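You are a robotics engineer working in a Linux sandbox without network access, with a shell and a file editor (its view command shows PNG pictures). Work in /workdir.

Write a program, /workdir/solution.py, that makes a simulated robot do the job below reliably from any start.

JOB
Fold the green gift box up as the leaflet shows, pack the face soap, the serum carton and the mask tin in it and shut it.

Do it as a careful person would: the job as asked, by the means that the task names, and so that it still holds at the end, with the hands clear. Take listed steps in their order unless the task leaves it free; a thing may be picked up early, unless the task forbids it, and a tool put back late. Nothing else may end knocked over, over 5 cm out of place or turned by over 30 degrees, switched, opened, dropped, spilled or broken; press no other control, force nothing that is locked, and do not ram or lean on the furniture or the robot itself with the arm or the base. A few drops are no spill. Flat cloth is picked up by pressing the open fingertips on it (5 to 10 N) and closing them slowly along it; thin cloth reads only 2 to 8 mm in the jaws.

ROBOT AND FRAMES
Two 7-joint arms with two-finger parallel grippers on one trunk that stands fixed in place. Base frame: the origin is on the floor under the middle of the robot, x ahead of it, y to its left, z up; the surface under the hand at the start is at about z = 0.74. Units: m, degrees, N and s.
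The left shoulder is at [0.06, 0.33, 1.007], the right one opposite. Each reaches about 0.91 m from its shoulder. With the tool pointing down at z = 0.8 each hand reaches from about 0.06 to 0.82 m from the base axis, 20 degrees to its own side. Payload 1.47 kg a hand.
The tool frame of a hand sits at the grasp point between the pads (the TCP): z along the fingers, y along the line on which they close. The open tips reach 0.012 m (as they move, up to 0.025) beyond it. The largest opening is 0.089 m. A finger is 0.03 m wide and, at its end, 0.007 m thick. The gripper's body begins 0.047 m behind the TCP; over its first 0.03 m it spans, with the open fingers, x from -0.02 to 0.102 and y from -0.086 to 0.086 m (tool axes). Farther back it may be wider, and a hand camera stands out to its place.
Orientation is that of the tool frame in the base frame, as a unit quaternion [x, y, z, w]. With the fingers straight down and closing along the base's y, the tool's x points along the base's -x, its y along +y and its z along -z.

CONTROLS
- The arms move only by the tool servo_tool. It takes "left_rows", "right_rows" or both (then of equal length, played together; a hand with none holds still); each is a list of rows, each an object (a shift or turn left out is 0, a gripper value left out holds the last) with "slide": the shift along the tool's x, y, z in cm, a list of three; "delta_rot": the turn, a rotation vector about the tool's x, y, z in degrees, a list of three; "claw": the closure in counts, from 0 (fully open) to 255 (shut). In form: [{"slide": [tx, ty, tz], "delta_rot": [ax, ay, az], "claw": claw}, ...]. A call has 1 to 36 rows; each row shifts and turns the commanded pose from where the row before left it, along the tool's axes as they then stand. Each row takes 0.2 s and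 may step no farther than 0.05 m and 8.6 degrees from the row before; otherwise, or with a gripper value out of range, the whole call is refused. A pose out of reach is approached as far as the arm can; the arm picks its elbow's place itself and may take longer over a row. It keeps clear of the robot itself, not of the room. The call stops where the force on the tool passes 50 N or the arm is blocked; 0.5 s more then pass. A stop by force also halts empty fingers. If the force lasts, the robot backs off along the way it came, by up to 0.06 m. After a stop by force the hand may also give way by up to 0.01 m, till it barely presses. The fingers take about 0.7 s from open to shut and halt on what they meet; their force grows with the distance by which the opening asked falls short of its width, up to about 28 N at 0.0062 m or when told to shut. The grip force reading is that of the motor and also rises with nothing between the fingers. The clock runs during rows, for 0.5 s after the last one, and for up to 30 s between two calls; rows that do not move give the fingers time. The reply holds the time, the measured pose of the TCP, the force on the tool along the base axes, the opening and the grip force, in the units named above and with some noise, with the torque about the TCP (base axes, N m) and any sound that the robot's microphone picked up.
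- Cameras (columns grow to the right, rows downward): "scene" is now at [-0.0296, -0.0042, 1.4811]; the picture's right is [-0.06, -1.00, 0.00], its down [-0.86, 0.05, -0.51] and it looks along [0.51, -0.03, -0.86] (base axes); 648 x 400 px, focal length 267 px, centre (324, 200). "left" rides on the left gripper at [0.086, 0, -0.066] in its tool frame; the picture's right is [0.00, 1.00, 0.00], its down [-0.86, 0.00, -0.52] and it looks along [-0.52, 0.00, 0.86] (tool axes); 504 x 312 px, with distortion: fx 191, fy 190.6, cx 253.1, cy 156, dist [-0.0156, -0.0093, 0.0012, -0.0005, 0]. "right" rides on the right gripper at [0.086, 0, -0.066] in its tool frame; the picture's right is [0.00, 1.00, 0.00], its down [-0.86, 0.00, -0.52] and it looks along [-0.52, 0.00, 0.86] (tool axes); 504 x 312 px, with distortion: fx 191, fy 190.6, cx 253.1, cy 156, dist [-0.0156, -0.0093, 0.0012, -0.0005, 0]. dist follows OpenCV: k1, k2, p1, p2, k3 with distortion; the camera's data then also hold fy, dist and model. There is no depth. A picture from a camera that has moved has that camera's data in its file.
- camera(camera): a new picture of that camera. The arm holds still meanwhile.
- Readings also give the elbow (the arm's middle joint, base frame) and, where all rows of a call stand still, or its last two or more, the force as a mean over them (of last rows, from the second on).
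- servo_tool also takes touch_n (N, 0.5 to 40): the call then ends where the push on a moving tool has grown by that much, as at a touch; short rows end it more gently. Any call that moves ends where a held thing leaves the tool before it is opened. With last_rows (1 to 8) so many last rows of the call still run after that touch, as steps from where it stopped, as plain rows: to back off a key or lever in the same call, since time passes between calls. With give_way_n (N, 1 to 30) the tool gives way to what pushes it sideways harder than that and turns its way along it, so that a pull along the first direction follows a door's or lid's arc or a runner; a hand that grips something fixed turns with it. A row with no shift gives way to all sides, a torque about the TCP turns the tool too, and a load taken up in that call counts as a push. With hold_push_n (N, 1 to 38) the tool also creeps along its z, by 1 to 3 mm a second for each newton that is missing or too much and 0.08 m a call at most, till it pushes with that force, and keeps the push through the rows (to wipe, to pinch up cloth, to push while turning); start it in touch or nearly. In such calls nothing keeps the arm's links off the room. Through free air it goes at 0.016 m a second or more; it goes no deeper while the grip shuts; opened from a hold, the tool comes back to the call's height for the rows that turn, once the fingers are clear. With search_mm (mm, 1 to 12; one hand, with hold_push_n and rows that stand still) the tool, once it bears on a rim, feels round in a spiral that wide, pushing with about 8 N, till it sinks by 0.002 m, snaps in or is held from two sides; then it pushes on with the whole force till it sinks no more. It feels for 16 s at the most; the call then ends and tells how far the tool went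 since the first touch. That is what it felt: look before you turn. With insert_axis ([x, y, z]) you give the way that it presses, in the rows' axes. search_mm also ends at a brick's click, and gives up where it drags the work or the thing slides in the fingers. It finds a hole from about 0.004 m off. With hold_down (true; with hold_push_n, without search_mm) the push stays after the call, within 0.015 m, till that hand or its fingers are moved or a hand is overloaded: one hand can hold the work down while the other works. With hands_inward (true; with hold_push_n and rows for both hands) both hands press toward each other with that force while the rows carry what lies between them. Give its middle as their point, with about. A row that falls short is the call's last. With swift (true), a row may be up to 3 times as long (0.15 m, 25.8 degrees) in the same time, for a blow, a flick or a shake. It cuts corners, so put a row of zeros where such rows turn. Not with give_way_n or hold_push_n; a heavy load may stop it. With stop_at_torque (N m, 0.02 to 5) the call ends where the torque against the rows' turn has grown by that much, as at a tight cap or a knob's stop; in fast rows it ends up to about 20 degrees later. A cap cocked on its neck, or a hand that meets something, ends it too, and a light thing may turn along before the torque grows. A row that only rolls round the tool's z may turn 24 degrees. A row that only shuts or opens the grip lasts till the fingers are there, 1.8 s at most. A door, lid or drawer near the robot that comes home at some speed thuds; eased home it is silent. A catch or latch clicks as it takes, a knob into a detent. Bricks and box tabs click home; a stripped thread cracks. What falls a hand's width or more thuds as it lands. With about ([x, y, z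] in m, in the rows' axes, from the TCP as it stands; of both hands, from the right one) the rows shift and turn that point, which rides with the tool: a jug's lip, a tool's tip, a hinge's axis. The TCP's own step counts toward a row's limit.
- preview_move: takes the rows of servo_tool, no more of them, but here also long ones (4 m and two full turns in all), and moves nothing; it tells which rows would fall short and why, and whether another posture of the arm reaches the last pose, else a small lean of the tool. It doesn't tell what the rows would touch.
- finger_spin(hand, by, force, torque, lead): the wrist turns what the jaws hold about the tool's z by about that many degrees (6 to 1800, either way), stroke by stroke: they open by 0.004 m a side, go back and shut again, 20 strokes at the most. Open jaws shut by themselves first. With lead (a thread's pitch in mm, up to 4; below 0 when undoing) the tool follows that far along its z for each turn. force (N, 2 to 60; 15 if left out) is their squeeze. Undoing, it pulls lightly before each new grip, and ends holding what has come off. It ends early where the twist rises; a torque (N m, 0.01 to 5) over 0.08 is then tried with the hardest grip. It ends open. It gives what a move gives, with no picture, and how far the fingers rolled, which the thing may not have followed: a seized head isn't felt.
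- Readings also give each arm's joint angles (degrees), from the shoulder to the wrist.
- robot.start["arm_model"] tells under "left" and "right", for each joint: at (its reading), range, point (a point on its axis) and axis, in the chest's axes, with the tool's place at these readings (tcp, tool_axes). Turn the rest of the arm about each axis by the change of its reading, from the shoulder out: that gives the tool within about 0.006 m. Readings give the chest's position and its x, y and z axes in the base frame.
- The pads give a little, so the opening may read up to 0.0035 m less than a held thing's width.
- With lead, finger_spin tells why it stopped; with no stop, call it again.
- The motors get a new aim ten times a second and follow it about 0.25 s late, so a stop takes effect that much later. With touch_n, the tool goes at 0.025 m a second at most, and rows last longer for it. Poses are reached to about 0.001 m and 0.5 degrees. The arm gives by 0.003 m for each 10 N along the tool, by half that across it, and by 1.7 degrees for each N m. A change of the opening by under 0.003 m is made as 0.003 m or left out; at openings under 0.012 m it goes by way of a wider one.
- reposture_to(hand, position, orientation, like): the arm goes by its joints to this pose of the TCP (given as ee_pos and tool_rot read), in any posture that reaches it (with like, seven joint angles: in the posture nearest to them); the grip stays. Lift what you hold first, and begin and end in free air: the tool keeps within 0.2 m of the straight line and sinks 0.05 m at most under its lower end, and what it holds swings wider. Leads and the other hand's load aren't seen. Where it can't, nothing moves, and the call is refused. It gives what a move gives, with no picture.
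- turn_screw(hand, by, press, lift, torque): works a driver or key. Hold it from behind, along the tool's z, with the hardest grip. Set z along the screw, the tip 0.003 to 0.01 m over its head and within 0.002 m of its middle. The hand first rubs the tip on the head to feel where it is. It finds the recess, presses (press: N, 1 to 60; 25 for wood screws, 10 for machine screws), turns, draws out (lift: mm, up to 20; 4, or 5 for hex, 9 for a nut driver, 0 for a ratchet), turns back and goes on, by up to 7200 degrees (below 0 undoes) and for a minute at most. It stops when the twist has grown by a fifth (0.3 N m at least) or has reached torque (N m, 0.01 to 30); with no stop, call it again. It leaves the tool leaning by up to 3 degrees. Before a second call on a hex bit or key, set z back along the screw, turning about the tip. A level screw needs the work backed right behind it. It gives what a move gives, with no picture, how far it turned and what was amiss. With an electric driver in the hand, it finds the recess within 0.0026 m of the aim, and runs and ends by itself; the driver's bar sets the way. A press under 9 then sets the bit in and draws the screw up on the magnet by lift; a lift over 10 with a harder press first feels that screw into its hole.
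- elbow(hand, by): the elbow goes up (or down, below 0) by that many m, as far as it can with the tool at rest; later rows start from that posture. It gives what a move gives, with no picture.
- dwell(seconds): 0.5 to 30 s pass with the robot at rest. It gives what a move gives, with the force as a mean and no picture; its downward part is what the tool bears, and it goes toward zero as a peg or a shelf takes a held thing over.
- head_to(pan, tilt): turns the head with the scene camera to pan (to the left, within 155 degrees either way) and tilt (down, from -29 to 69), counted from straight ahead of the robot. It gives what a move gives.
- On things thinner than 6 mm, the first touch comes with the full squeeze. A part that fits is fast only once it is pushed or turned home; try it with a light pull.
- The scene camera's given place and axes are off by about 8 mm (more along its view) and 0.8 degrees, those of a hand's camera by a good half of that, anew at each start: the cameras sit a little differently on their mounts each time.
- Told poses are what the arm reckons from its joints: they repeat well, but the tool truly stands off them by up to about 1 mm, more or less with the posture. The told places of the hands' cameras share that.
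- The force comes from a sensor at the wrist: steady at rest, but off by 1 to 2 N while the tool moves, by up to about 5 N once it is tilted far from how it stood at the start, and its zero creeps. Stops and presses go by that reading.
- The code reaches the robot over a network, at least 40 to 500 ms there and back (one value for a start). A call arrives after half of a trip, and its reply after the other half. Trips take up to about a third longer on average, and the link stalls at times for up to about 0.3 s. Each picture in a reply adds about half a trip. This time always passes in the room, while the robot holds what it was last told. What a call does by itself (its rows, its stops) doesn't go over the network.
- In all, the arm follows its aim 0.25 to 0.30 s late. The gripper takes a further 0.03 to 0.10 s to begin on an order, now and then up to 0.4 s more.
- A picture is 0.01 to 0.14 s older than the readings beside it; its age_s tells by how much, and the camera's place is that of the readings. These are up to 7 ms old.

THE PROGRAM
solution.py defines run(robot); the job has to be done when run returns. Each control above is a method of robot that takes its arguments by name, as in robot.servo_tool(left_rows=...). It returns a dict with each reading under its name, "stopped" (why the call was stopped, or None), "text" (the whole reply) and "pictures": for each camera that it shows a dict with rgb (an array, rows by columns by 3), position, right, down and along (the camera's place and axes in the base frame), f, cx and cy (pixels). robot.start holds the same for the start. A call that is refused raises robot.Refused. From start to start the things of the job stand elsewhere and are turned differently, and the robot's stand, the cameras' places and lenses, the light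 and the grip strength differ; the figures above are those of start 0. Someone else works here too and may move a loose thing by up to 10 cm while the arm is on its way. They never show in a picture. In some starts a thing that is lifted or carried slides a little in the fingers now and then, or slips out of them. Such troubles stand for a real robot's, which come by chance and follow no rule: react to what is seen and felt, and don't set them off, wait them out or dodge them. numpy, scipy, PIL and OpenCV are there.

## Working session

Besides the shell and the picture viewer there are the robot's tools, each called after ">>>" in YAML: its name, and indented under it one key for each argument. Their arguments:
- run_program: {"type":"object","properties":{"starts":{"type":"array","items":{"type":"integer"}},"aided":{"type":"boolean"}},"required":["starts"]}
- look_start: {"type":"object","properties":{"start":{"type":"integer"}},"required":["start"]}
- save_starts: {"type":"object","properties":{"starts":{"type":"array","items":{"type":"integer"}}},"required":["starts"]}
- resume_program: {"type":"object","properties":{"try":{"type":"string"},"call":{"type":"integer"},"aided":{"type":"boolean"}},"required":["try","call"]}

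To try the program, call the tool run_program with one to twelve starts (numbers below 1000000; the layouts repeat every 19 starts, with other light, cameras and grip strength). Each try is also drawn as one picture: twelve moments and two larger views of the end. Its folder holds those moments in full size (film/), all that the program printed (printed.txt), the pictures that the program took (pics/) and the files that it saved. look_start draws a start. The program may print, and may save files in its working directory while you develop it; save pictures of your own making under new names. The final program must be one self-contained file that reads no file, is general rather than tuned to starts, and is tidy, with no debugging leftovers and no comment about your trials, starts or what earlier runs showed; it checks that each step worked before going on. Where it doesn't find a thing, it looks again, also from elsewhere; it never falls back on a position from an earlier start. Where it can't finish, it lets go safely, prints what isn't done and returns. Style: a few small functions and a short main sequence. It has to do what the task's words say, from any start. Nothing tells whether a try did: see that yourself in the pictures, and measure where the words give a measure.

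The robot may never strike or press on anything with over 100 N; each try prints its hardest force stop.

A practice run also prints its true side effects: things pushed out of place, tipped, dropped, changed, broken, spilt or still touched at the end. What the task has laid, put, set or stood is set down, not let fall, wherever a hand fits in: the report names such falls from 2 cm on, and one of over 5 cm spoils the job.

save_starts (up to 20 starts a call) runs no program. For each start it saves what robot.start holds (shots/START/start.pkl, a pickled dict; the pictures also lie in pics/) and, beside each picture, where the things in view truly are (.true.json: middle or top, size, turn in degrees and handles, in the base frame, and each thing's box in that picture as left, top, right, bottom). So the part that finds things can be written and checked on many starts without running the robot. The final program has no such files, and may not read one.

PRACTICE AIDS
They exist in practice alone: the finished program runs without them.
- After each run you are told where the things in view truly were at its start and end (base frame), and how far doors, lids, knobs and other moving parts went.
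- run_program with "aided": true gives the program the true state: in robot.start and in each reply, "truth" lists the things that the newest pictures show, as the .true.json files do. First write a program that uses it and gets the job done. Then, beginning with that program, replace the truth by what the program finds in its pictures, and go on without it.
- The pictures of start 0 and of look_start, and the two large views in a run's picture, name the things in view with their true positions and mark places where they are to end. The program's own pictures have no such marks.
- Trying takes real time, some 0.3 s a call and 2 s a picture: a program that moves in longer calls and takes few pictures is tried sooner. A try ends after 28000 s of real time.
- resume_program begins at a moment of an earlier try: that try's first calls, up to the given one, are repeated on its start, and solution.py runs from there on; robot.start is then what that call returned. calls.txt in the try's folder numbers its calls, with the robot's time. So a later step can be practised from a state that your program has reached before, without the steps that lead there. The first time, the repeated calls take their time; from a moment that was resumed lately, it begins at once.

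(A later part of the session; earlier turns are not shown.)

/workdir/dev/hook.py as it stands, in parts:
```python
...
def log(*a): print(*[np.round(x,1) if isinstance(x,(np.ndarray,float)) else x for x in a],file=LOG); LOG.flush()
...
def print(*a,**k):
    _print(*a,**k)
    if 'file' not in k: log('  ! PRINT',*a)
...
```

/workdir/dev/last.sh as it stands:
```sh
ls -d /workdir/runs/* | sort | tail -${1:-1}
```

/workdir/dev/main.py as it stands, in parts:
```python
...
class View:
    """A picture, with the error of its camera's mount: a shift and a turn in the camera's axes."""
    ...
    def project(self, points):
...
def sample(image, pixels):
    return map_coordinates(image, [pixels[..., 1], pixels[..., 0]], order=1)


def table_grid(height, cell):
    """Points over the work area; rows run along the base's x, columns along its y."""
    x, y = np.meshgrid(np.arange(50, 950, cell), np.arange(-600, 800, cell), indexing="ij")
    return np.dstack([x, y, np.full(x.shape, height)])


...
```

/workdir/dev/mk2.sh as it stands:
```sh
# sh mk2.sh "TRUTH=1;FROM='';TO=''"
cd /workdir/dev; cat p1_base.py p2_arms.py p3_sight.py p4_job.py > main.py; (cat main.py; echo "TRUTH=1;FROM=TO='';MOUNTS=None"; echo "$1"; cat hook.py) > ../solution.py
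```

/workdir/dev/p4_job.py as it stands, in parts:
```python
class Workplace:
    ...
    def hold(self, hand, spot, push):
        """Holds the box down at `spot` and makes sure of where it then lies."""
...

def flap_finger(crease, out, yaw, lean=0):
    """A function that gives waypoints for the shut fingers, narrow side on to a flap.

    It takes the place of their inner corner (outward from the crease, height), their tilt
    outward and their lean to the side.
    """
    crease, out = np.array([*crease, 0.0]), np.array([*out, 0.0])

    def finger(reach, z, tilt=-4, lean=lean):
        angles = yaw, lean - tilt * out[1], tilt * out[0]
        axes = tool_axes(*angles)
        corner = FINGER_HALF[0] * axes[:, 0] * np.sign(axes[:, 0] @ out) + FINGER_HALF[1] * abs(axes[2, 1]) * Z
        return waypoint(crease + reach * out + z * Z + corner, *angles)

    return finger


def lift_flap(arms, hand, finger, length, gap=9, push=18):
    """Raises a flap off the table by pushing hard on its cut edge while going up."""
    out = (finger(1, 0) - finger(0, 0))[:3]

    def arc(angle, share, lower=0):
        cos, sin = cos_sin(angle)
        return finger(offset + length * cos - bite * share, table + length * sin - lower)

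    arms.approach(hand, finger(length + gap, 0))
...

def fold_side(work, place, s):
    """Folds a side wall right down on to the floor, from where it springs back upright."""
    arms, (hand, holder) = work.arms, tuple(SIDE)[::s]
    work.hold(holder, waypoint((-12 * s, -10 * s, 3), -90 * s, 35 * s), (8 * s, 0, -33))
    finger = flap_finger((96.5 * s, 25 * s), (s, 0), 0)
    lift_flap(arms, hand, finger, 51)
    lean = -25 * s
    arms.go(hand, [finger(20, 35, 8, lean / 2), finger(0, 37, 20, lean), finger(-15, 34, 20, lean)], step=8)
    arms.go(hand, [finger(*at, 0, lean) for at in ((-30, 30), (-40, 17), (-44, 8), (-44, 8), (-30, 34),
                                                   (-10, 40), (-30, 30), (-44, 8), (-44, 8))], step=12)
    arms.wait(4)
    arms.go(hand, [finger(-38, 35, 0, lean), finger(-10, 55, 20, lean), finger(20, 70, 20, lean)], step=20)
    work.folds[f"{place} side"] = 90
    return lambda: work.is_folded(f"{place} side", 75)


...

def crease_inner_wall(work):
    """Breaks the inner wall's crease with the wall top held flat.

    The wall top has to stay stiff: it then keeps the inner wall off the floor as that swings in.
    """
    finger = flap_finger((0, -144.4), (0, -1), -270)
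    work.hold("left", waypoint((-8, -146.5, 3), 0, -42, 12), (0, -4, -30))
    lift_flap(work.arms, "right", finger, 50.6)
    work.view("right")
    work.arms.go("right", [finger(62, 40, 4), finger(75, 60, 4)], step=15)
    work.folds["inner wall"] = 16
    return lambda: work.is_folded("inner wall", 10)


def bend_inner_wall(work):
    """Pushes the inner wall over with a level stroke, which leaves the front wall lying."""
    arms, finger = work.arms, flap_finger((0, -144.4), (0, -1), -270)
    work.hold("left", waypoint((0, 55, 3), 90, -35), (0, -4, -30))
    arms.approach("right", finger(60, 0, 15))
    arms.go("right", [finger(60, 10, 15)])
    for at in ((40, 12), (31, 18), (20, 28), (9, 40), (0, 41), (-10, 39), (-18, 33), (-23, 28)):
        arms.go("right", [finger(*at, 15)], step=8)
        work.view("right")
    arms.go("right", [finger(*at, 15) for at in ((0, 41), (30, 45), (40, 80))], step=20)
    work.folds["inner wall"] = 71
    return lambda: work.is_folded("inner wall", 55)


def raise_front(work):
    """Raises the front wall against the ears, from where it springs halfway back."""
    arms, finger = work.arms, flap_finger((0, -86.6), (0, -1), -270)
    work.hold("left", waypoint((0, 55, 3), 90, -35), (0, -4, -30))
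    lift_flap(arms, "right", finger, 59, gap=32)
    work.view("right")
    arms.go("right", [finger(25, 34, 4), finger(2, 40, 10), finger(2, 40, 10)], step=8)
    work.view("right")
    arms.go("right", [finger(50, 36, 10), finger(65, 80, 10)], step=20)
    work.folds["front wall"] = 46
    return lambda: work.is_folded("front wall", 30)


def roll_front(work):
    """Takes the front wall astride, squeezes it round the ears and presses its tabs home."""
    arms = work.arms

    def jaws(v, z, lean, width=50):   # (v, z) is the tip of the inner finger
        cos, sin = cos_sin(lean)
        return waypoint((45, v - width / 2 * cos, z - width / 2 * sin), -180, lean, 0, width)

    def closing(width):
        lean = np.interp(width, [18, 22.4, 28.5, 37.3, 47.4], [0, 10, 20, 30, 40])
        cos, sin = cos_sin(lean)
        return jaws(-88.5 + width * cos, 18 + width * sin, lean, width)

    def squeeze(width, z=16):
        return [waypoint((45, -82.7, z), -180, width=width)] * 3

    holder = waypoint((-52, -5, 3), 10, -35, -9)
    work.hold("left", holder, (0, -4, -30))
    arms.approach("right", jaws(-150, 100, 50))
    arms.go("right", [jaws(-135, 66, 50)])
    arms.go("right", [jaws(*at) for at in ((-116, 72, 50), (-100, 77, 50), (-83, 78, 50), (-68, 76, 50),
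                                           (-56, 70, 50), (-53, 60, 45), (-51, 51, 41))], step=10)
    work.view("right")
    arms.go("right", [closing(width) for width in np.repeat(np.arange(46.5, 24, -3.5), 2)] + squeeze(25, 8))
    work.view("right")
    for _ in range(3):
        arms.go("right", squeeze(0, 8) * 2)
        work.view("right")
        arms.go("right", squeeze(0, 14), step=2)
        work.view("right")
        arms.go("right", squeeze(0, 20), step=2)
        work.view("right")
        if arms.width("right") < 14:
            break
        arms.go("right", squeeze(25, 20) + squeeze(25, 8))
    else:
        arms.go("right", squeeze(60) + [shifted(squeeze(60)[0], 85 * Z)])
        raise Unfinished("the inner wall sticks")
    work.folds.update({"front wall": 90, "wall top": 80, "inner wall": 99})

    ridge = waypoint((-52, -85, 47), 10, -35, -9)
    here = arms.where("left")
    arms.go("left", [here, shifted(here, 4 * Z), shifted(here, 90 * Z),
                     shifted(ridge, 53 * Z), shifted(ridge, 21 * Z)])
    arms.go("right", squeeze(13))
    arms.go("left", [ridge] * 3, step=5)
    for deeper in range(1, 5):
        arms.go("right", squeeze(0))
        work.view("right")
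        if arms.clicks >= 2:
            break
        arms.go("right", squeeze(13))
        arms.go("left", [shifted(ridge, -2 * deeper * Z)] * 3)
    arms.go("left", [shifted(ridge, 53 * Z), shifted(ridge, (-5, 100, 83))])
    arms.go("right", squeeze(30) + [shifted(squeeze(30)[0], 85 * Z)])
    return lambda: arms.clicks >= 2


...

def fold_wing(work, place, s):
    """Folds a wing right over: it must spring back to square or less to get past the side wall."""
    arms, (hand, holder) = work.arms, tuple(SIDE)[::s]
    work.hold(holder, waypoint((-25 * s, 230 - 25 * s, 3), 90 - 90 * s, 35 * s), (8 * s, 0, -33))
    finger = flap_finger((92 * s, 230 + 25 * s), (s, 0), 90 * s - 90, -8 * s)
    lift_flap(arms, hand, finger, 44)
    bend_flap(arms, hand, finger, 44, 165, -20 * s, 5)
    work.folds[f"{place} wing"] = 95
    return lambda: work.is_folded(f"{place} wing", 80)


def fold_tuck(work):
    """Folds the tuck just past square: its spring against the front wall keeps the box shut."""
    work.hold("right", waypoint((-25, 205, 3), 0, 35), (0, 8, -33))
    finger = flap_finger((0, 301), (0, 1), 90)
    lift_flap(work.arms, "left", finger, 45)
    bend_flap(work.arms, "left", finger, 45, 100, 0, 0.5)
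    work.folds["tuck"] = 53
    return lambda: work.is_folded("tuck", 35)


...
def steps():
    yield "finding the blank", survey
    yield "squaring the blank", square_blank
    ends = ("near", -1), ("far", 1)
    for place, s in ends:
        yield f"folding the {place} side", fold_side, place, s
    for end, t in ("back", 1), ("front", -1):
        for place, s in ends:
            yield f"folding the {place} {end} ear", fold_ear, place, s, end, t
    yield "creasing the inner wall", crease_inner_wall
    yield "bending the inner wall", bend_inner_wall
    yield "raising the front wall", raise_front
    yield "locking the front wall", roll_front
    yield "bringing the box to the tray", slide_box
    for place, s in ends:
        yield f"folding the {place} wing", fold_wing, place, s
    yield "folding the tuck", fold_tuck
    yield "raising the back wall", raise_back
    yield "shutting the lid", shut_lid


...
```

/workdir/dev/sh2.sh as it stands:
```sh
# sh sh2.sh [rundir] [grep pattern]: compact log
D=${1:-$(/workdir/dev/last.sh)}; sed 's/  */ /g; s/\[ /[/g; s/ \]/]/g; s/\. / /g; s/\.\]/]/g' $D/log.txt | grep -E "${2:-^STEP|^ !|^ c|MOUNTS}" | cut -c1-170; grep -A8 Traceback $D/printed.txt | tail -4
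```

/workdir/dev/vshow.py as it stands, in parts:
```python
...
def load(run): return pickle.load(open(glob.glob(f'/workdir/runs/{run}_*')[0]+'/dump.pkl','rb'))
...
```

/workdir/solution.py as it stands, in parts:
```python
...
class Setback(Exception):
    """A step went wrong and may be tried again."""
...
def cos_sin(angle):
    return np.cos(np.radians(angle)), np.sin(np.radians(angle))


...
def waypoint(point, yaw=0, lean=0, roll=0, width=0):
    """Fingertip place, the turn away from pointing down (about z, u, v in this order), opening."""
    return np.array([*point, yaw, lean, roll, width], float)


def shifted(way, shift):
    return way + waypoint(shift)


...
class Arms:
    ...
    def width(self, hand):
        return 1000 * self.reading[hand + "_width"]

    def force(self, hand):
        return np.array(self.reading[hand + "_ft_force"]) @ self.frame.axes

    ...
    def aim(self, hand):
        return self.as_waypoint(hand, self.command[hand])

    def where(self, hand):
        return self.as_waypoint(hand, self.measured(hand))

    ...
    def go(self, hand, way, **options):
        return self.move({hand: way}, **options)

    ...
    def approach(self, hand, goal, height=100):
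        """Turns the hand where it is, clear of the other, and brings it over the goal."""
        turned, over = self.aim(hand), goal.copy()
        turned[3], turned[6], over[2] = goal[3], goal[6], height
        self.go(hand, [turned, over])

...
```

```bash
cd /workdir/dev; python3 - <<'EOF'
import re
s=open('p4_job.py').read(); old=open('../runs/049_start0/solution.py').read()
def fn(src,name):
    m=re.search(r'^def '+name+r'\(.*?(?=^\S)',src[src.index('def '+name+'('):]+'\nX',re.S|re.M)
    i=src.index('def '+name+'('); m=re.search(r'\n\n\n',src[i:]); return src[i:i+m.end()]
for n in ('flap_finger','crease_inner_wall','bend_inner_wall'): s=s.replace(fn(s,n),'')
for n in ('lift_flap','fold_side','raise_front','fold_wing','fold_tuck'): s=s.replace(fn(s,n),fn(old,n))
s=s.replace('''    yield "creasing the inner wall", crease_inner_wall
    yield "bending the inner wall", bend_inner_wall
''','')
s=s.replace('{"front wall": 45, "wall top": 10, "inner wall": 56}','{"front wall": 46, "wall top": 45, "inner wall": 16}')
s=s.replace(fn(s,'roll_front'),'''def roll_front(work):
    """Takes the front wall astride, squeezes it round the ears and presses its tabs home."""
    arms = work.arms

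    def jaws(v, z, lean, width=50):   # (v, z) is the tip of the inner finger
        cos, sin = cos_sin(lean)
        return waypoint((45, v - width / 2 * cos, z - width / 2 * sin), -180, lean, 0, width)

    def closing(width):
        lean = np.interp(width, [18, 22.4, 28.5, 37.3, 47.4], [0, 10, 20, 30, 40])
        cos, sin = cos_sin(lean)
        return jaws(-88.5 + width * cos, 18 + width * sin, lean, width)

    def squeeze(width, z=16):
        return [waypoint((45, -82.7, z), -180, width=width)] * 3

    work.hold("left", waypoint((0, 55, 3), 90, -35), (0, -4, -30))
    arms.approach("right", jaws(-150, 100, 50))
    arms.go("right", [jaws(-135, 66, 50)])
    arms.go("right", [jaws(*at) for at in ((-116, 72, 50), (-100, 77, 50), (-83, 78, 50), (-68, 76, 50),
                                           (-56, 70, 50), (-53, 60, 45), (-51, 51, 41))], step=10)
    arms.go("right", [closing(width) for width in np.repeat(np.arange(46.5, 24, -3.5), 2)])
    for lift in 14, 17, 20:   # the inner wall's edge catches on the floor unless the wall is drawn up
        arms.go("right", squeeze(25, 8) + squeeze(0, 8) * 2)
        arms.go("right", squeeze(0, lift), step=2)
        if arms.width("right") < 14:
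            break
        arms.go("right", squeeze(25, lift))
    else:
        raise Setback("the inner wall sticks")
    work.folds.update({"front wall": 90, "wall top": 90, "inner wall": 90})

    ridge = waypoint((-52, -85, 47), 10, -35, -9)
    here = arms.where("left")
    arms.go("left", [here, shifted(here, 4 * Z), shifted(here, 90 * Z),
                     shifted(ridge, (-5, 100, 83)), shifted(ridge, 53 * Z), shifted(ridge, 21 * Z)])
    arms.go("right", squeeze(13))
    arms.go("left", [ridge] * 3, step=5)
    for _ in range(5):
        arms.go("right", squeeze(0))
        if arms.clicks >= 2:
            break
        arms.go("right", squeeze(13))
        if arms.force("left")[2] < 36:
            arms.go("left", [shifted(arms.aim("left"), -2 * Z)] * 3)
    arms.go("left", [shifted(ridge, 53 * Z), shifted(ridge, (-5, 100, 83))])
    arms.go("right", squeeze(30) + [shifted(squeeze(30)[0], 85 * Z)])
    return lambda: arms.clicks >= 2


''')
open('p4_job.py','w').write(s)
EOF
grep -n "def fold_wing" -A22 p4_job.py; sh mk2.sh "TRUTH=0;FROM='locking';TO='shutting';$(cat m0.txt)"; python3 -c "import ast;ast.parse(open('../solution.py').read())"
```

```text
287:def fold_wing(work, place, s):
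288-    """Folds a wing right over: it must spring back to square or less to get past the side wall."""
289-    arms, (hand, holder) = work.arms, tuple(SIDE)[::s]
290-    work.hold(holder, waypoint((-25 * s, 230 - 25 * s, 3), 90 - 90 * s, 35 * s), (8 * s, 0, -33))
291-    finger = lift_flap(arms, hand, (92 * s, 230 + 25 * s), (s, 0), 44, 90 * s - 90, -8 * s)
292-    bend_flap(arms, hand, finger, 44, 165, -20 * s, 5)
293-    work.folds[f"{place} wing"] = 95
294-    return lambda: work.is_folded(f"{place} wing", 80)
295-
296-
297-def fold_tuck(work):
298-    """Folds the tuck just past square: its spring against the front wall keeps the box shut."""
299-    work.hold("right", waypoint((-25, 205, 3), 0, 35), (0, 8, -33))
300-    finger = lift_flap(work.arms, "left", (0, 301), (0, 1), 45, 90)
301-    bend_flap(work.arms, "left", finger, 45, 100, 0, 0.5)
302-    work.folds["tuck"] = 53
303-    return lambda: work.is_folded("tuck", 35)
304-
305-
306-def about(crease, radius, angle):
307-    """A point in the middle plane of the box, `angle` up from the v axis about a crease (v, z)."""
308-    return np.array([0, *(crease + radius * np.array(cos_sin(angle)))])
309-
```

>>> resume_program:
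  try: "049_start0"
  call: 167
  aided: true

```text
start 0: the program ran to its end; ended at 637 s after 125 calls; force stops 0; side effects: none; picture: runs/053_start0/film.png
truly, at the start (base frame, m): green gift box middle [0.404, 0.169, 0.741], turned 0.0 degrees; face soap middle [0.313, -0.203, 0.754], turned -78.0 degrees; green gift box inside top [0.404, 0.171, 0.743], turned 0.0 degrees; serum carton middle [0.398, -0.194, 0.755], turned -89.0 degrees; mask tin middle [0.482, -0.184, 0.754], turned -84.0 degrees; gift box leaflet middle [0.73, 0.128, 0.873], turned -95.0 degrees; green gift box right side middle [0.526, 0.168, 0.741], turned to 0.0 degrees (shut 90.0, open 0.0); green gift box right back ear middle [0.527, 0.28, 0.741], turned to 0.0 degrees (shut 90.0, open 0.0); green gift box right front ear middle [0.525, 0.056, 0.741], turned to -0.0 degrees (shut 90.0, open 0.0); green gift box back wall middle [0.405, 0.281, 0.741], turned to -0.0 degrees (shut 90.0, open 0.0); white goods tray middle [0.398, -0.194, 0.745], turned -84.0 degrees; green gift box right lid wing middle [0.518, 0.391, 0.741], turned to 0.0 degrees (shut 90.0, open 0.0); green gift box front wall middle [0.403, 0.057, 0.741], turned to -0.0 degrees (shut 90.0, open 0.0); green gift box lid middle [0.406, 0.388, 0.741], turned to 0.0 degrees (shut 90.0, open 0.0); green gift box wall top middle [0.403, 0.028, 0.741], turned to -0.0 degrees (shut 90.0, open 0.0); towel middle [0.622, -0.438, 0.761], its own corners [[0.533, -0.406, 0.743], [0.656, -0.481, 0.743], [0.767, -0.458, 0.743], [0.54, -0.37, 0.743]], 26% lying open
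truly, at the end (base frame, m): green gift box middle [0.404, 0.022, 0.741], turned 1.0 degrees; face soap middle [0.313, -0.203, 0.754], turned -78.0 degrees; green gift box inside top [0.404, 0.024, 0.743], turned 1.0 degrees; serum carton middle [0.398, -0.194, 0.755], turned -89.0 degrees; mask tin middle [0.482, -0.184, 0.754], turned -84.0 degrees; green gift box lid flap middle [0.4, 0.309, 0.849], turned to 52.5 degrees (shut 90.0, open 0.0); white goods tray middle [0.398, -0.194, 0.745], turned -84.0 degrees; green gift box right front ear middle [0.472, -0.061, 0.767], turned to 89.6 degrees (shut 90.0, open 0.0); green gift box wall top middle [0.405, -0.062, 0.792], turned to 90.8 degrees (shut 90.0, open 0.0); green gift box front wall middle [0.405, -0.065, 0.767], turned to 89.4 degrees (shut 90.0, open 0.0); green gift box inner wall middle [0.405, -0.058, 0.767], turned to 88.4 degrees (shut 90.0, open 0.0); towel middle [0.622, -0.438, 0.761], its own corners [[0.533, -0.406, 0.743], [0.656, -0.481, 0.743], [0.767, -0.458, 0.743], [0.54, -0.37, 0.743]], 26% lying open; green gift box lid middle [0.401, 0.23, 0.796], turned to -0.7 degrees (shut 90.0, open 0.0); green gift box right side middle [0.5, 0.023, 0.767], turned to 90.0 degrees (shut 90.0, open 0.0); green gift box left front ear middle [0.338, -0.063, 0.767], turned to 89.6 degrees (shut 90.0, open 0.0); green gift box right lid wing middle [0.492, 0.226, 0.815], turned to 93.7 degrees (shut 90.0, open 0.0)
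truly, parts that move: green gift box right side turns from 90 (shut) to 0 (open) degrees: 0 at the start, 0 to 90.1 on the way, 90 at the end; green gift box right back ear turns from 90 (shut) to 0 (open) degrees: 0 at the start, 0 to 88.3 on the way, 88.3 at the end; green gift box right front ear turns from 90 (shut) to 0 (open) degrees: -0 at the start, -0 to 90 on the way, 89.6 at the end; green gift box back wall turns from 90 (shut) to 0 (open) degrees: -0 at the start, -2 to 24.5 on the way, 24.5 at the end; green gift box right lid wing turns from 90 (shut) to 0 (open) degrees: 0 at the start, 0 to 159.8 on the way, 93.7 at the end; green gift box front wall turns from 90 (shut) to 0 (open) degrees: -0 at the start, -0 to 90.5 on the way, 89.4 at the end; green gift box lid turns from 90 (shut) to 0 (open) degrees: 0 at the start, -0.7 to 1.6 on the way, -0.7 at the end; green gift box wall top turns from 90 (shut) to 0 (open) degrees: -0 at the start, -0 to 97.9 on the way, 90.8 at the end
```

```bash
cd /workdir; sh dev/sh2.sh; cat runs/053_start0/printed.txt | tail -5
```

```text
 c 2 true [400 148 1.1] err [0 0.1 0.1] {'inner wall': 16, 'wall top': 45, 'far back ear': 88, 'near back ear': 89}
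STEP locking the front wall 2
 c 4 true [400 148 1.1] err [-0 0.1 -0] {'near side': 89, 'far side': 89, 'near front ear': 89, 'far front ear': 90, 'front wall': 46}
 c 11 true [400 148 1.1] err [0.1 0.1 -0] 
 ! 22 heard: click, click
 c 29 true [401 148 1.1] err [-0.7 0.2 0.1] {'wall top': 92}
STEP bringing the box to the tray 29
 c 31 true [401 148 1.1] err [-0.7 0.1 0.1] {'inner wall': 87, 'front wall': 90}
 c 38 true [401 21 0] err [-1 -2.6 0.1] 
STEP folding the near wing 38
 c 40 true [401 21 0] err [-1 -2.6 0.1] 
 c 47 true [400 21 0] err [-0.2 -2.4 0.1] 
 c 63 true [402 21 0.5] err [-0.8 -2.4 -0.1] {'near wing': 95}
STEP folding the far wing 63
 c 65 true [402 21 0.5] err [-0.8 -2.5 -0.1] 
 c 71 true [402 21 0.5] err [-0.1 -1.9 0] 
 c 86 true [404 22 1.1] err [-0.1 -1.9 0.1] {'wall top': 91, 'inner wall': 88, 'far wing': 94}
STEP folding the tuck 86
 c 88 true [404 22 1.1] err [-0.3 -2 0.1] 
 c 95 true [404 22 1.1] err [0.1 -1.9 0.1] 
 c 110 true [403 21 1.1] err [0.2 -2.4 -0.1] {'tuck': 54}
STEP raising the back wall 110
 c 112 true [403 21 1.1] err [0.4 -2 -0.1] 
 c 118 true [404 21 1.1] err [-0.4 -1.1 -0.1] 
 c 125 true [404 22 0.6] err [-1 -1.8 2.2] 
```

View /workdir/runs/053_start0/film.png

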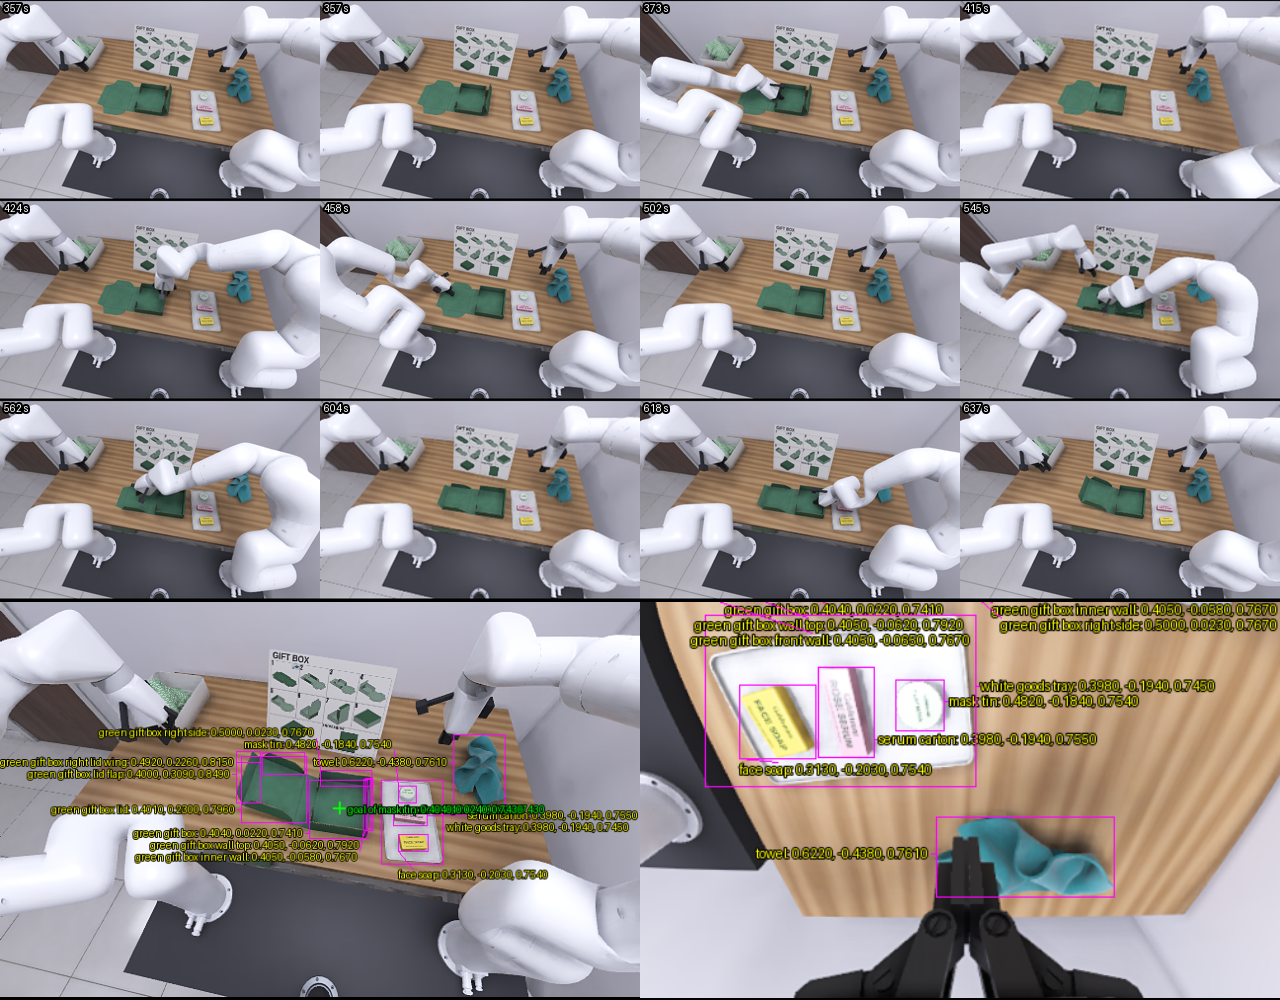

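```bash
cd /workdir; ls shots | tr '\n' ' '; ls shots/0 shots/0/pics; python3 - <<'EOF'
import json,pickle,numpy as np,cv2,glob
import sys; sys.path.insert(0,'dev')
g={}; exec(open('dev/main.py').read(),g)
T=[]
for i in range(19):
    st=pickle.load(open(f'shots/{i}/start.pkl','rb'))
    tr={}
    for f in glob.glob(f'shots/{i}/pics/*.true.json'):
        d=json.load(open(f)); d=d if isinstance(d,list) else d.get('things',d)
        for t in d: tr[t['name']]=t
    tray=tr.get('white goods tray')
    print(i,[ (k[:5],np.round(np.array(tr[k]['centre'][:2])*1000).astype(int).tolist(),round(tr[k]['yaw'])) for k in ('white goods tray','face soap','serum carton','mask tin') if k in tr])
    if i==0: print(tray, tr['mask tin'], tr['face soap'], tr['serum carton'])
    c=np.array(tray['centre'])*1000
    row=[]
    for cam in 'scene','right':
        v=g['View'](st['pictures'][cam],np.zeros(6))
        x,y=np.meshgrid(np.arange(-150,150,1.5),np.arange(-80,80,1.5))
        p=v.project(np.dstack([c[0]+x,c[1]-y,0*x+765]))
        row.append(cv2.remap(np.asarray(st['pictures'][cam]['rgb']),np.float32(p[...,0]),np.float32(p[...,1]),cv2.INTER_CUBIC)[...,::-1])
    T.append(np.hstack(row))
T+= [0*T[0]]*2
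cv2.imwrite('tmp/m.png',np.vstack([np.hstack(T[i:i+3]) for i in range(0,21,3)]))
EOF
```

```text
0 1 10 11 12 13 14 15 16 17 18 2 3 4 5 6 7 8 9 shots/0:
pics
start.pkl

shots/0/pics:
000_left.json
000_left.png
000_left.true.json
000_right.json
000_right.png
000_right.true.json
000_scene.json
000_scene.png
000_scene.true.json
0 [('white', [398, -194], -84), ('face ', [313, -203], -78), ('serum', [398, -194], -89), ('mask ', [482, -184], -84)]
{'name': 'white goods tray', 'centre': [0.398, -0.194, 0.745], 'size': [0.16, 0.28, 0.011], 'yaw': -84.0, 'tilt': 0, 'foot_top_z': [0.74, 0.751], 'box': [-44, -48, 64, 107]} {'name': 'mask tin', 'centre': [0.482, -0.184, 0.754], 'size': [0.052, 0.052, 0.021], 'yaw': -84.0, 'tilt': 0, 'foot_top_z': [0.744, 0.765], 'box': [-32, 36, 10, 83]} {'name': 'face soap', 'centre': [0.313, -0.203, 0.754], 'size': [0.075, 0.046, 0.021], 'yaw': -78.0, 'tilt': 0, 'foot_top_z': [0.744, 0.765]} {'name': 'serum carton', 'centre': [0.398, -0.194, 0.755], 'size': [0.095, 0.032, 0.022], 'yaw': -89.0, 'tilt': 0, 'foot_top_z': [0.744, 0.766], 'box': [-18, -21, 10, 30]}
1 [('white', [453, -126], -107), ('face ', [372, -100], -101), ('serum', [453, -126], -112), ('mask ', [534, -151], -107)]
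2 [('white', [540, -160], -102), ('face ', [457, -143], -96), ('serum', [540, -160], -107), ('mask ', [623, -178], -102)]
3 [('face ', [374, -224], -72), ('serum', [457, -206], -83), ('mask ', [540, -189], -78)]Traceback (most recent call last):
  File "<stdin>", line 14, in <module>
TypeError: 'NoneType' object is not subscriptable
```

View /workdir/tmp/m.png

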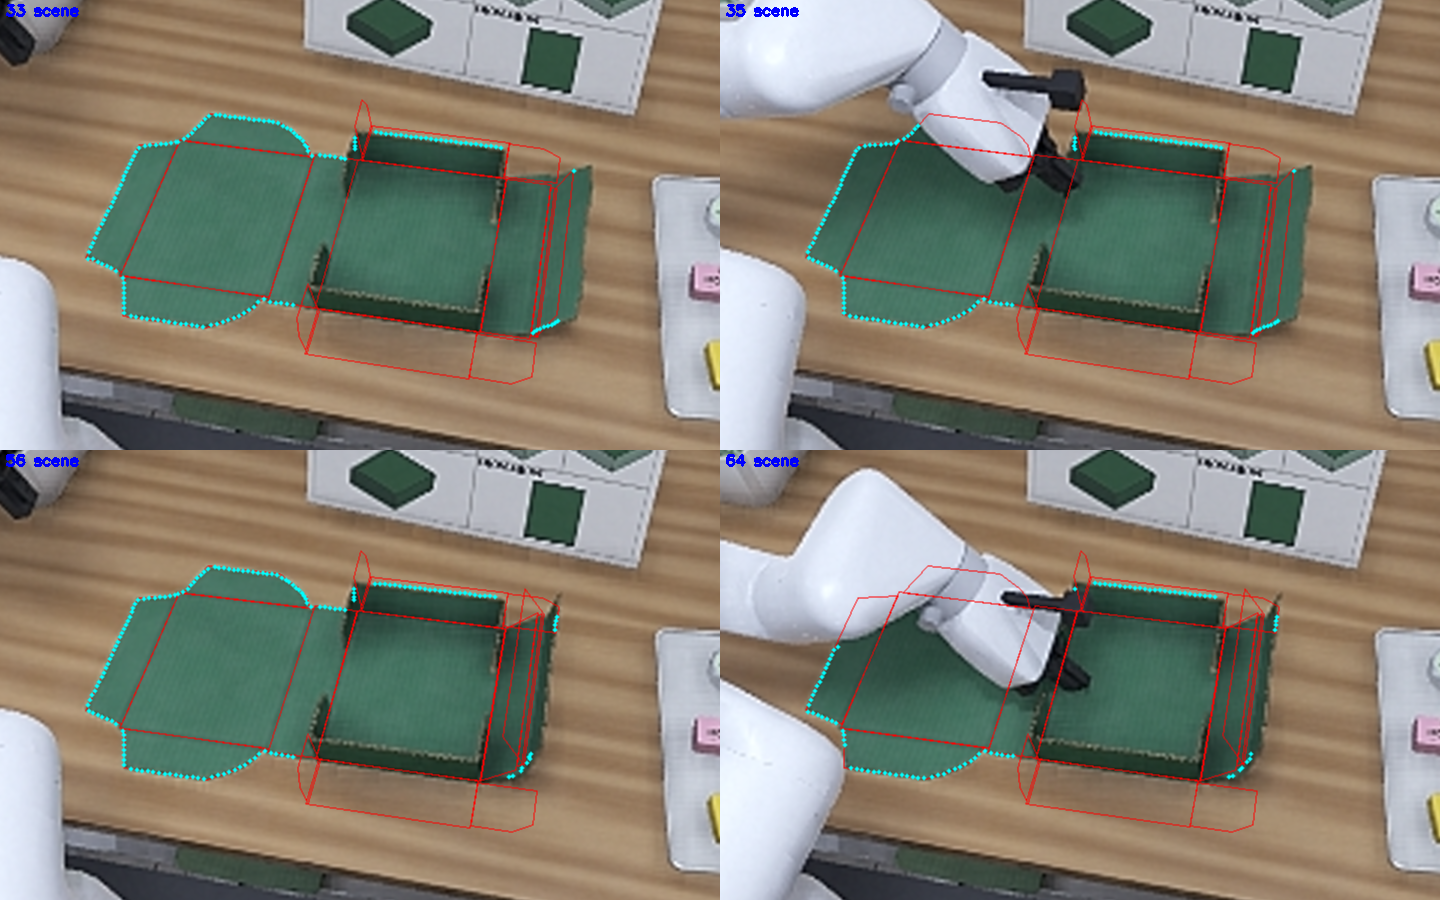

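```bash
cd /workdir; python3 - <<'EOF'
import json,pickle,numpy as np,cv2,glob
g={}; exec(open('dev/main.py').read(),g)
T=[]
for i in range(19):
    st=pickle.load(open(f'shots/{i}/start.pkl','rb'))
    tr={}
    for f in glob.glob(f'shots/{i}/pics/*.true.json'):
        d=json.load(open(f)); d=d if isinstance(d,list) else d.get('things',d)
        for t in d: tr[t['name']]=t
    print(i,*[ (*np.round(np.array(tr[k]['centre'][:2])*1000).astype(int).tolist(),round(tr[k]['yaw'])) if k in tr else None for k in ('face soap','serum carton','mask tin')])
    c=np.array((tr.get('white goods tray') or tr['serum carton'])['centre'])*1000
    row=[]
    for cam in 'scene','right':
        v=g['View'](st['pictures'][cam],np.zeros(6))
        x,y=np.meshgrid(np.arange(-150,150,1.5),np.arange(-80,80,1.5))
        p=v.project(np.dstack([c[0]+x,c[1]-y,0*x+765]))
        row.append(cv2.remap(np.asarray(st['pictures'][cam]['rgb']),np.float32(p[...,0]),np.float32(p[...,1]),cv2.INTER_CUBIC)[...,::-1])
    T.append(np.hstack(row))
T+= [0*T[0]]*2
cv2.imwrite('tmp/m.png',np.vstack([np.hstack(T[i:i+3]) for i in range(0,21,3)]))
EOF
```

```text
0 (313, -203, -78) (398, -194, -89) (482, -184, -84)
1 (372, -100, -101) (453, -126, -112) (534, -151, -107)
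2 (457, -143, -96) (540, -160, -107) (623, -178, -102)
3 (374, -224, -72) (457, -206, -83) (540, -189, -78)
4 (426, -127, -74) (510, -112, -85) (593, -96, -80)
5 (286, -104, -95) (369, -121, -106) (453, -138, -101)
6 (300, -256, -91) (385, -266, -102) (469, -276, -97)
7 (398, -279, -91) (482, -290, -102) (567, -300, -97)
8 (299, -158, -90) (384, -167, -101) (468, -176, -96)
9 (436, -239, -83) (521, -238, -94) (606, -238, -89)
10 (338, -244, -82) (423, -242, -93) (508, -239, -88)
11 (324, -144, -81) (409, -140, -92) (494, -135, -87)
12 (294, -146, -78) (378, -137, -89) (463, -129, -84)
13 (330, -109, -89) (414, -116, -100) (499, -124, -95)
14 (336, -47, -95) (420, -63, -106) (503, -80, -101)
15 (374, -209, -89) (459, -216, -100) (544, -223, -95)
16 (366, -236, -90) (450, -244, -101) (535, -253, -96)
17 (323, -139, -69) (405, -118, -80) (487, -96, -75)
18 (371, -85, -82) (456, -82, -93) (541, -79, -88)
```

View /workdir/tmp/m.png

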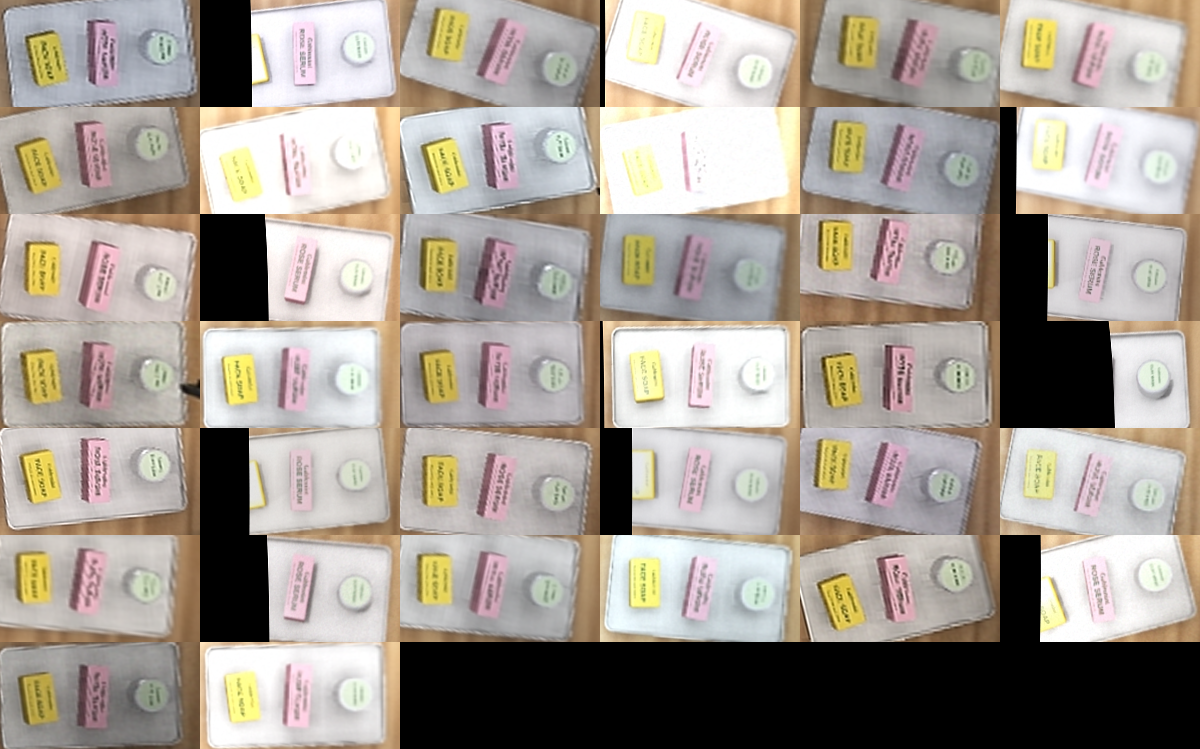

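```bash
cd /workdir; cat > dev/gdata.py <<'EOF'
import json,pickle,numpy as np,cv2,glob
g={}; exec(open('/workdir/dev/main.py').read(),g); globals().update({k:v for k,v in g.items() if not k.startswith('__')})
def shot(i):
    st=pickle.load(open(f'/workdir/shots/{i}/start.pkl','rb')); tr={}
    for f in glob.glob(f'/workdir/shots/{i}/pics/*.true.json'):
        d=json.load(open(f)); d=d if isinstance(d,list) else d.get('things',d)
        for t in d: tr[t['name']]=t
    return View(st['pictures']['scene'],np.zeros(6)),tr
EOF
cd dev; python3 - <<'EOF'
from gdata import *
np.set_printoptions(suppress=True,precision=2,linewidth=200)
T=[]
for i in range(19):
    v,tr=shot(i); rgb=v.rgb+1
    sat=1-rgb.min(2)/rgb.max(2); wood=np.median(rgb[v.wood>0],0)
    grid=table_grid(740,4); col=np.dstack([sample(rgb[...,k],v.project(grid)) for k in range(3)])
    s=1-col.min(2)/(col.max(2)+1e-6); m=(s<.2)&(col[...,1]>wood[1])
    white=np.median(col[m],0); out=[]
    c=np.array(tr['serum carton']['centre'])*1000
    x,y=np.meshgrid(np.arange(-140,140,2.),np.arange(-70,70,2.)); P=np.dstack([c[0]+x,c[1]+y,0*x+760])
    L=np.log(np.dstack([sample(rgb[...,k],v.project(P)) for k in range(3)])/white); F=np.dstack([L[...,0]-L[...,1],L[...,2]-L[...,1],L[...,1]])
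    B=cv2.blur(F,(11,11)); 
    for sc in (-B[...,1]-2*np.abs(B[...,0]-.1),np.minimum(B[...,0],2*B[...,1]),np.minimum(-B[...,0],-B[...,1])):
        out.append(B.reshape(-1,3)[sc.argmax()])
    print(i,white.round(),*out,'tray',np.median(F.reshape(-1,3),0),'wood',np.log(wood/white)[[0,2]]-np.log(wood/white)[1])
    T.append(cv2.resize(v.picture['rgb'][40:330,60:600,::-1],(324,174),interpolation=cv2.INTER_AREA))
T+=[0*T[0]]
cv2.imwrite('/workdir/tmp/m.png',np.vstack([np.hstack(T[i:i+4]) for i in range(0,20,4)]))
EOF
```

```text
0 [167. 170. 179.] [ 0.07 -0.92 -0.01] [ 0.24  0.1  -0.31] [-0.11 -0.12  0.07] tray [-0.01  0.01  0.03] wood [ 0.22 -0.3 ]
1 [177. 176. 178.] [ 0.06 -0.81  0.08] [ 0.24  0.09 -0.27] [-0.09 -0.13 -0.02] tray [ 0.   -0.   -0.03] wood [ 0.21 -0.32]
2 [156. 154. 152.] [ 0.09 -0.83  0.05] [ 0.25  0.08 -0.25] [-0.1  -0.14  0.16] tray [ 0.   -0.01  0.01] wood [ 0.22 -0.33]
3 [166. 159. 155.] [ 0.06 -0.84  0.1 ] [ 0.2   0.09 -0.04] [-0.1  -0.13  0.09] tray [-0.   -0.   -0.03] wood [ 0.22 -0.33]
4 [179. 183. 192.] [ 0.08 -0.77  0.04] [ 0.25  0.08 -0.36] [-0.09 -0.12  0.18] tray [-0.01 -0.01  0.09] wood [ 0.2  -0.33]
5 [159. 160. 167.] [ 0.08 -0.89  0.07] [ 0.23  0.09 -0.24] [-0.1  -0.13  0.01] tray [-0. -0. -0.] wood [ 0.21 -0.3 ]
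6 [192. 181. 176.] [ 0.08 -0.91  0.04] [ 0.24  0.1  -0.22] [-0.08 -0.1   0.16] tray [0.   0.01 0.07] wood [ 0.22 -0.3 ]
7 [165. 165. 170.] [ 0.1  -0.84 -0.03] [ 0.27  0.1  -0.4 ] [-0.1  -0.13  0.06] tray [ 0.01 -0.   -0.04] wood [ 0.23 -0.31]
8 [179. 171. 170.] [ 0.08 -0.98  0.03] [ 0.24  0.09 -0.26] [-0.09 -0.12  0.08] tray [ 0.02 -0.   -0.02] wood [ 0.22 -0.3 ]
9 [179. 172. 165.] [ 0.1  -0.78 -0.05] [ 0.26  0.1  -0.43] [-0.09 -0.12  0.1 ] tray [ 0.    0.   -0.02] wood [ 0.21 -0.31]
10 [176. 171. 176.] [ 0.09 -0.87  0.01] [ 0.25  0.09 -0.22] [-0.09 -0.13  0.11] tray [ 0.   -0.01 -0.  ] wood [ 0.23 -0.32]
11 [172. 167. 162.] [ 0.08 -0.89 -0.03] [ 0.25  0.09 -0.27] [-0.1  -0.13  0.07] tray [-0.    0.    0.02] wood [ 0.23 -0.31]
12 [192. 185. 183.] [ 0.06 -0.98  0.02] [ 0.23  0.09 -0.23] [-0.09 -0.12  0.12] tray [-0.   -0.    0.03] wood [ 0.21 -0.31]
13 [183. 177. 176.] [ 0.06 -0.88  0.03] [ 0.23  0.08 -0.24] [-0.09 -0.12  0.01] tray [-0.   -0.    0.02] wood [ 0.21 -0.31]
14 [163. 159. 168.] [ 0.07 -0.84  0.12] [ 0.24  0.08 -0.21] [-0.1  -0.14  0.05] tray [ 0.   -0.01  0.03] wood [ 0.22 -0.32]
15 [185. 180. 176.] [ 0.09 -0.99  0.03] [ 0.24  0.09 -0.14] [-0.09 -0.13  0.12] tray [ 0.01 -0.    0.03] wood [ 0.23 -0.31]
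16 [179. 180. 180.] [ 0.08 -0.81  0.08] [ 0.24  0.1  -0.2 ] [-0.08 -0.12  0.05] tray [ 0.01  0.01 -0.03] wood [ 0.22 -0.31]
17 [173. 166. 160.] [ 0.08 -0.98  0.05] [ 0.21  0.09 -0.04] [-0.1  -0.13  0.12] tray [-0.    0.    0.04] wood [ 0.22 -0.31]
18 [140. 138. 137.] [ 0.1  -0.85  0.11] [ 0.28  0.09 -0.38] [-0.1  -0.15  0.02] tray [ 0.   -0.01 -0.04] wood [ 0.23 -0.32]
```

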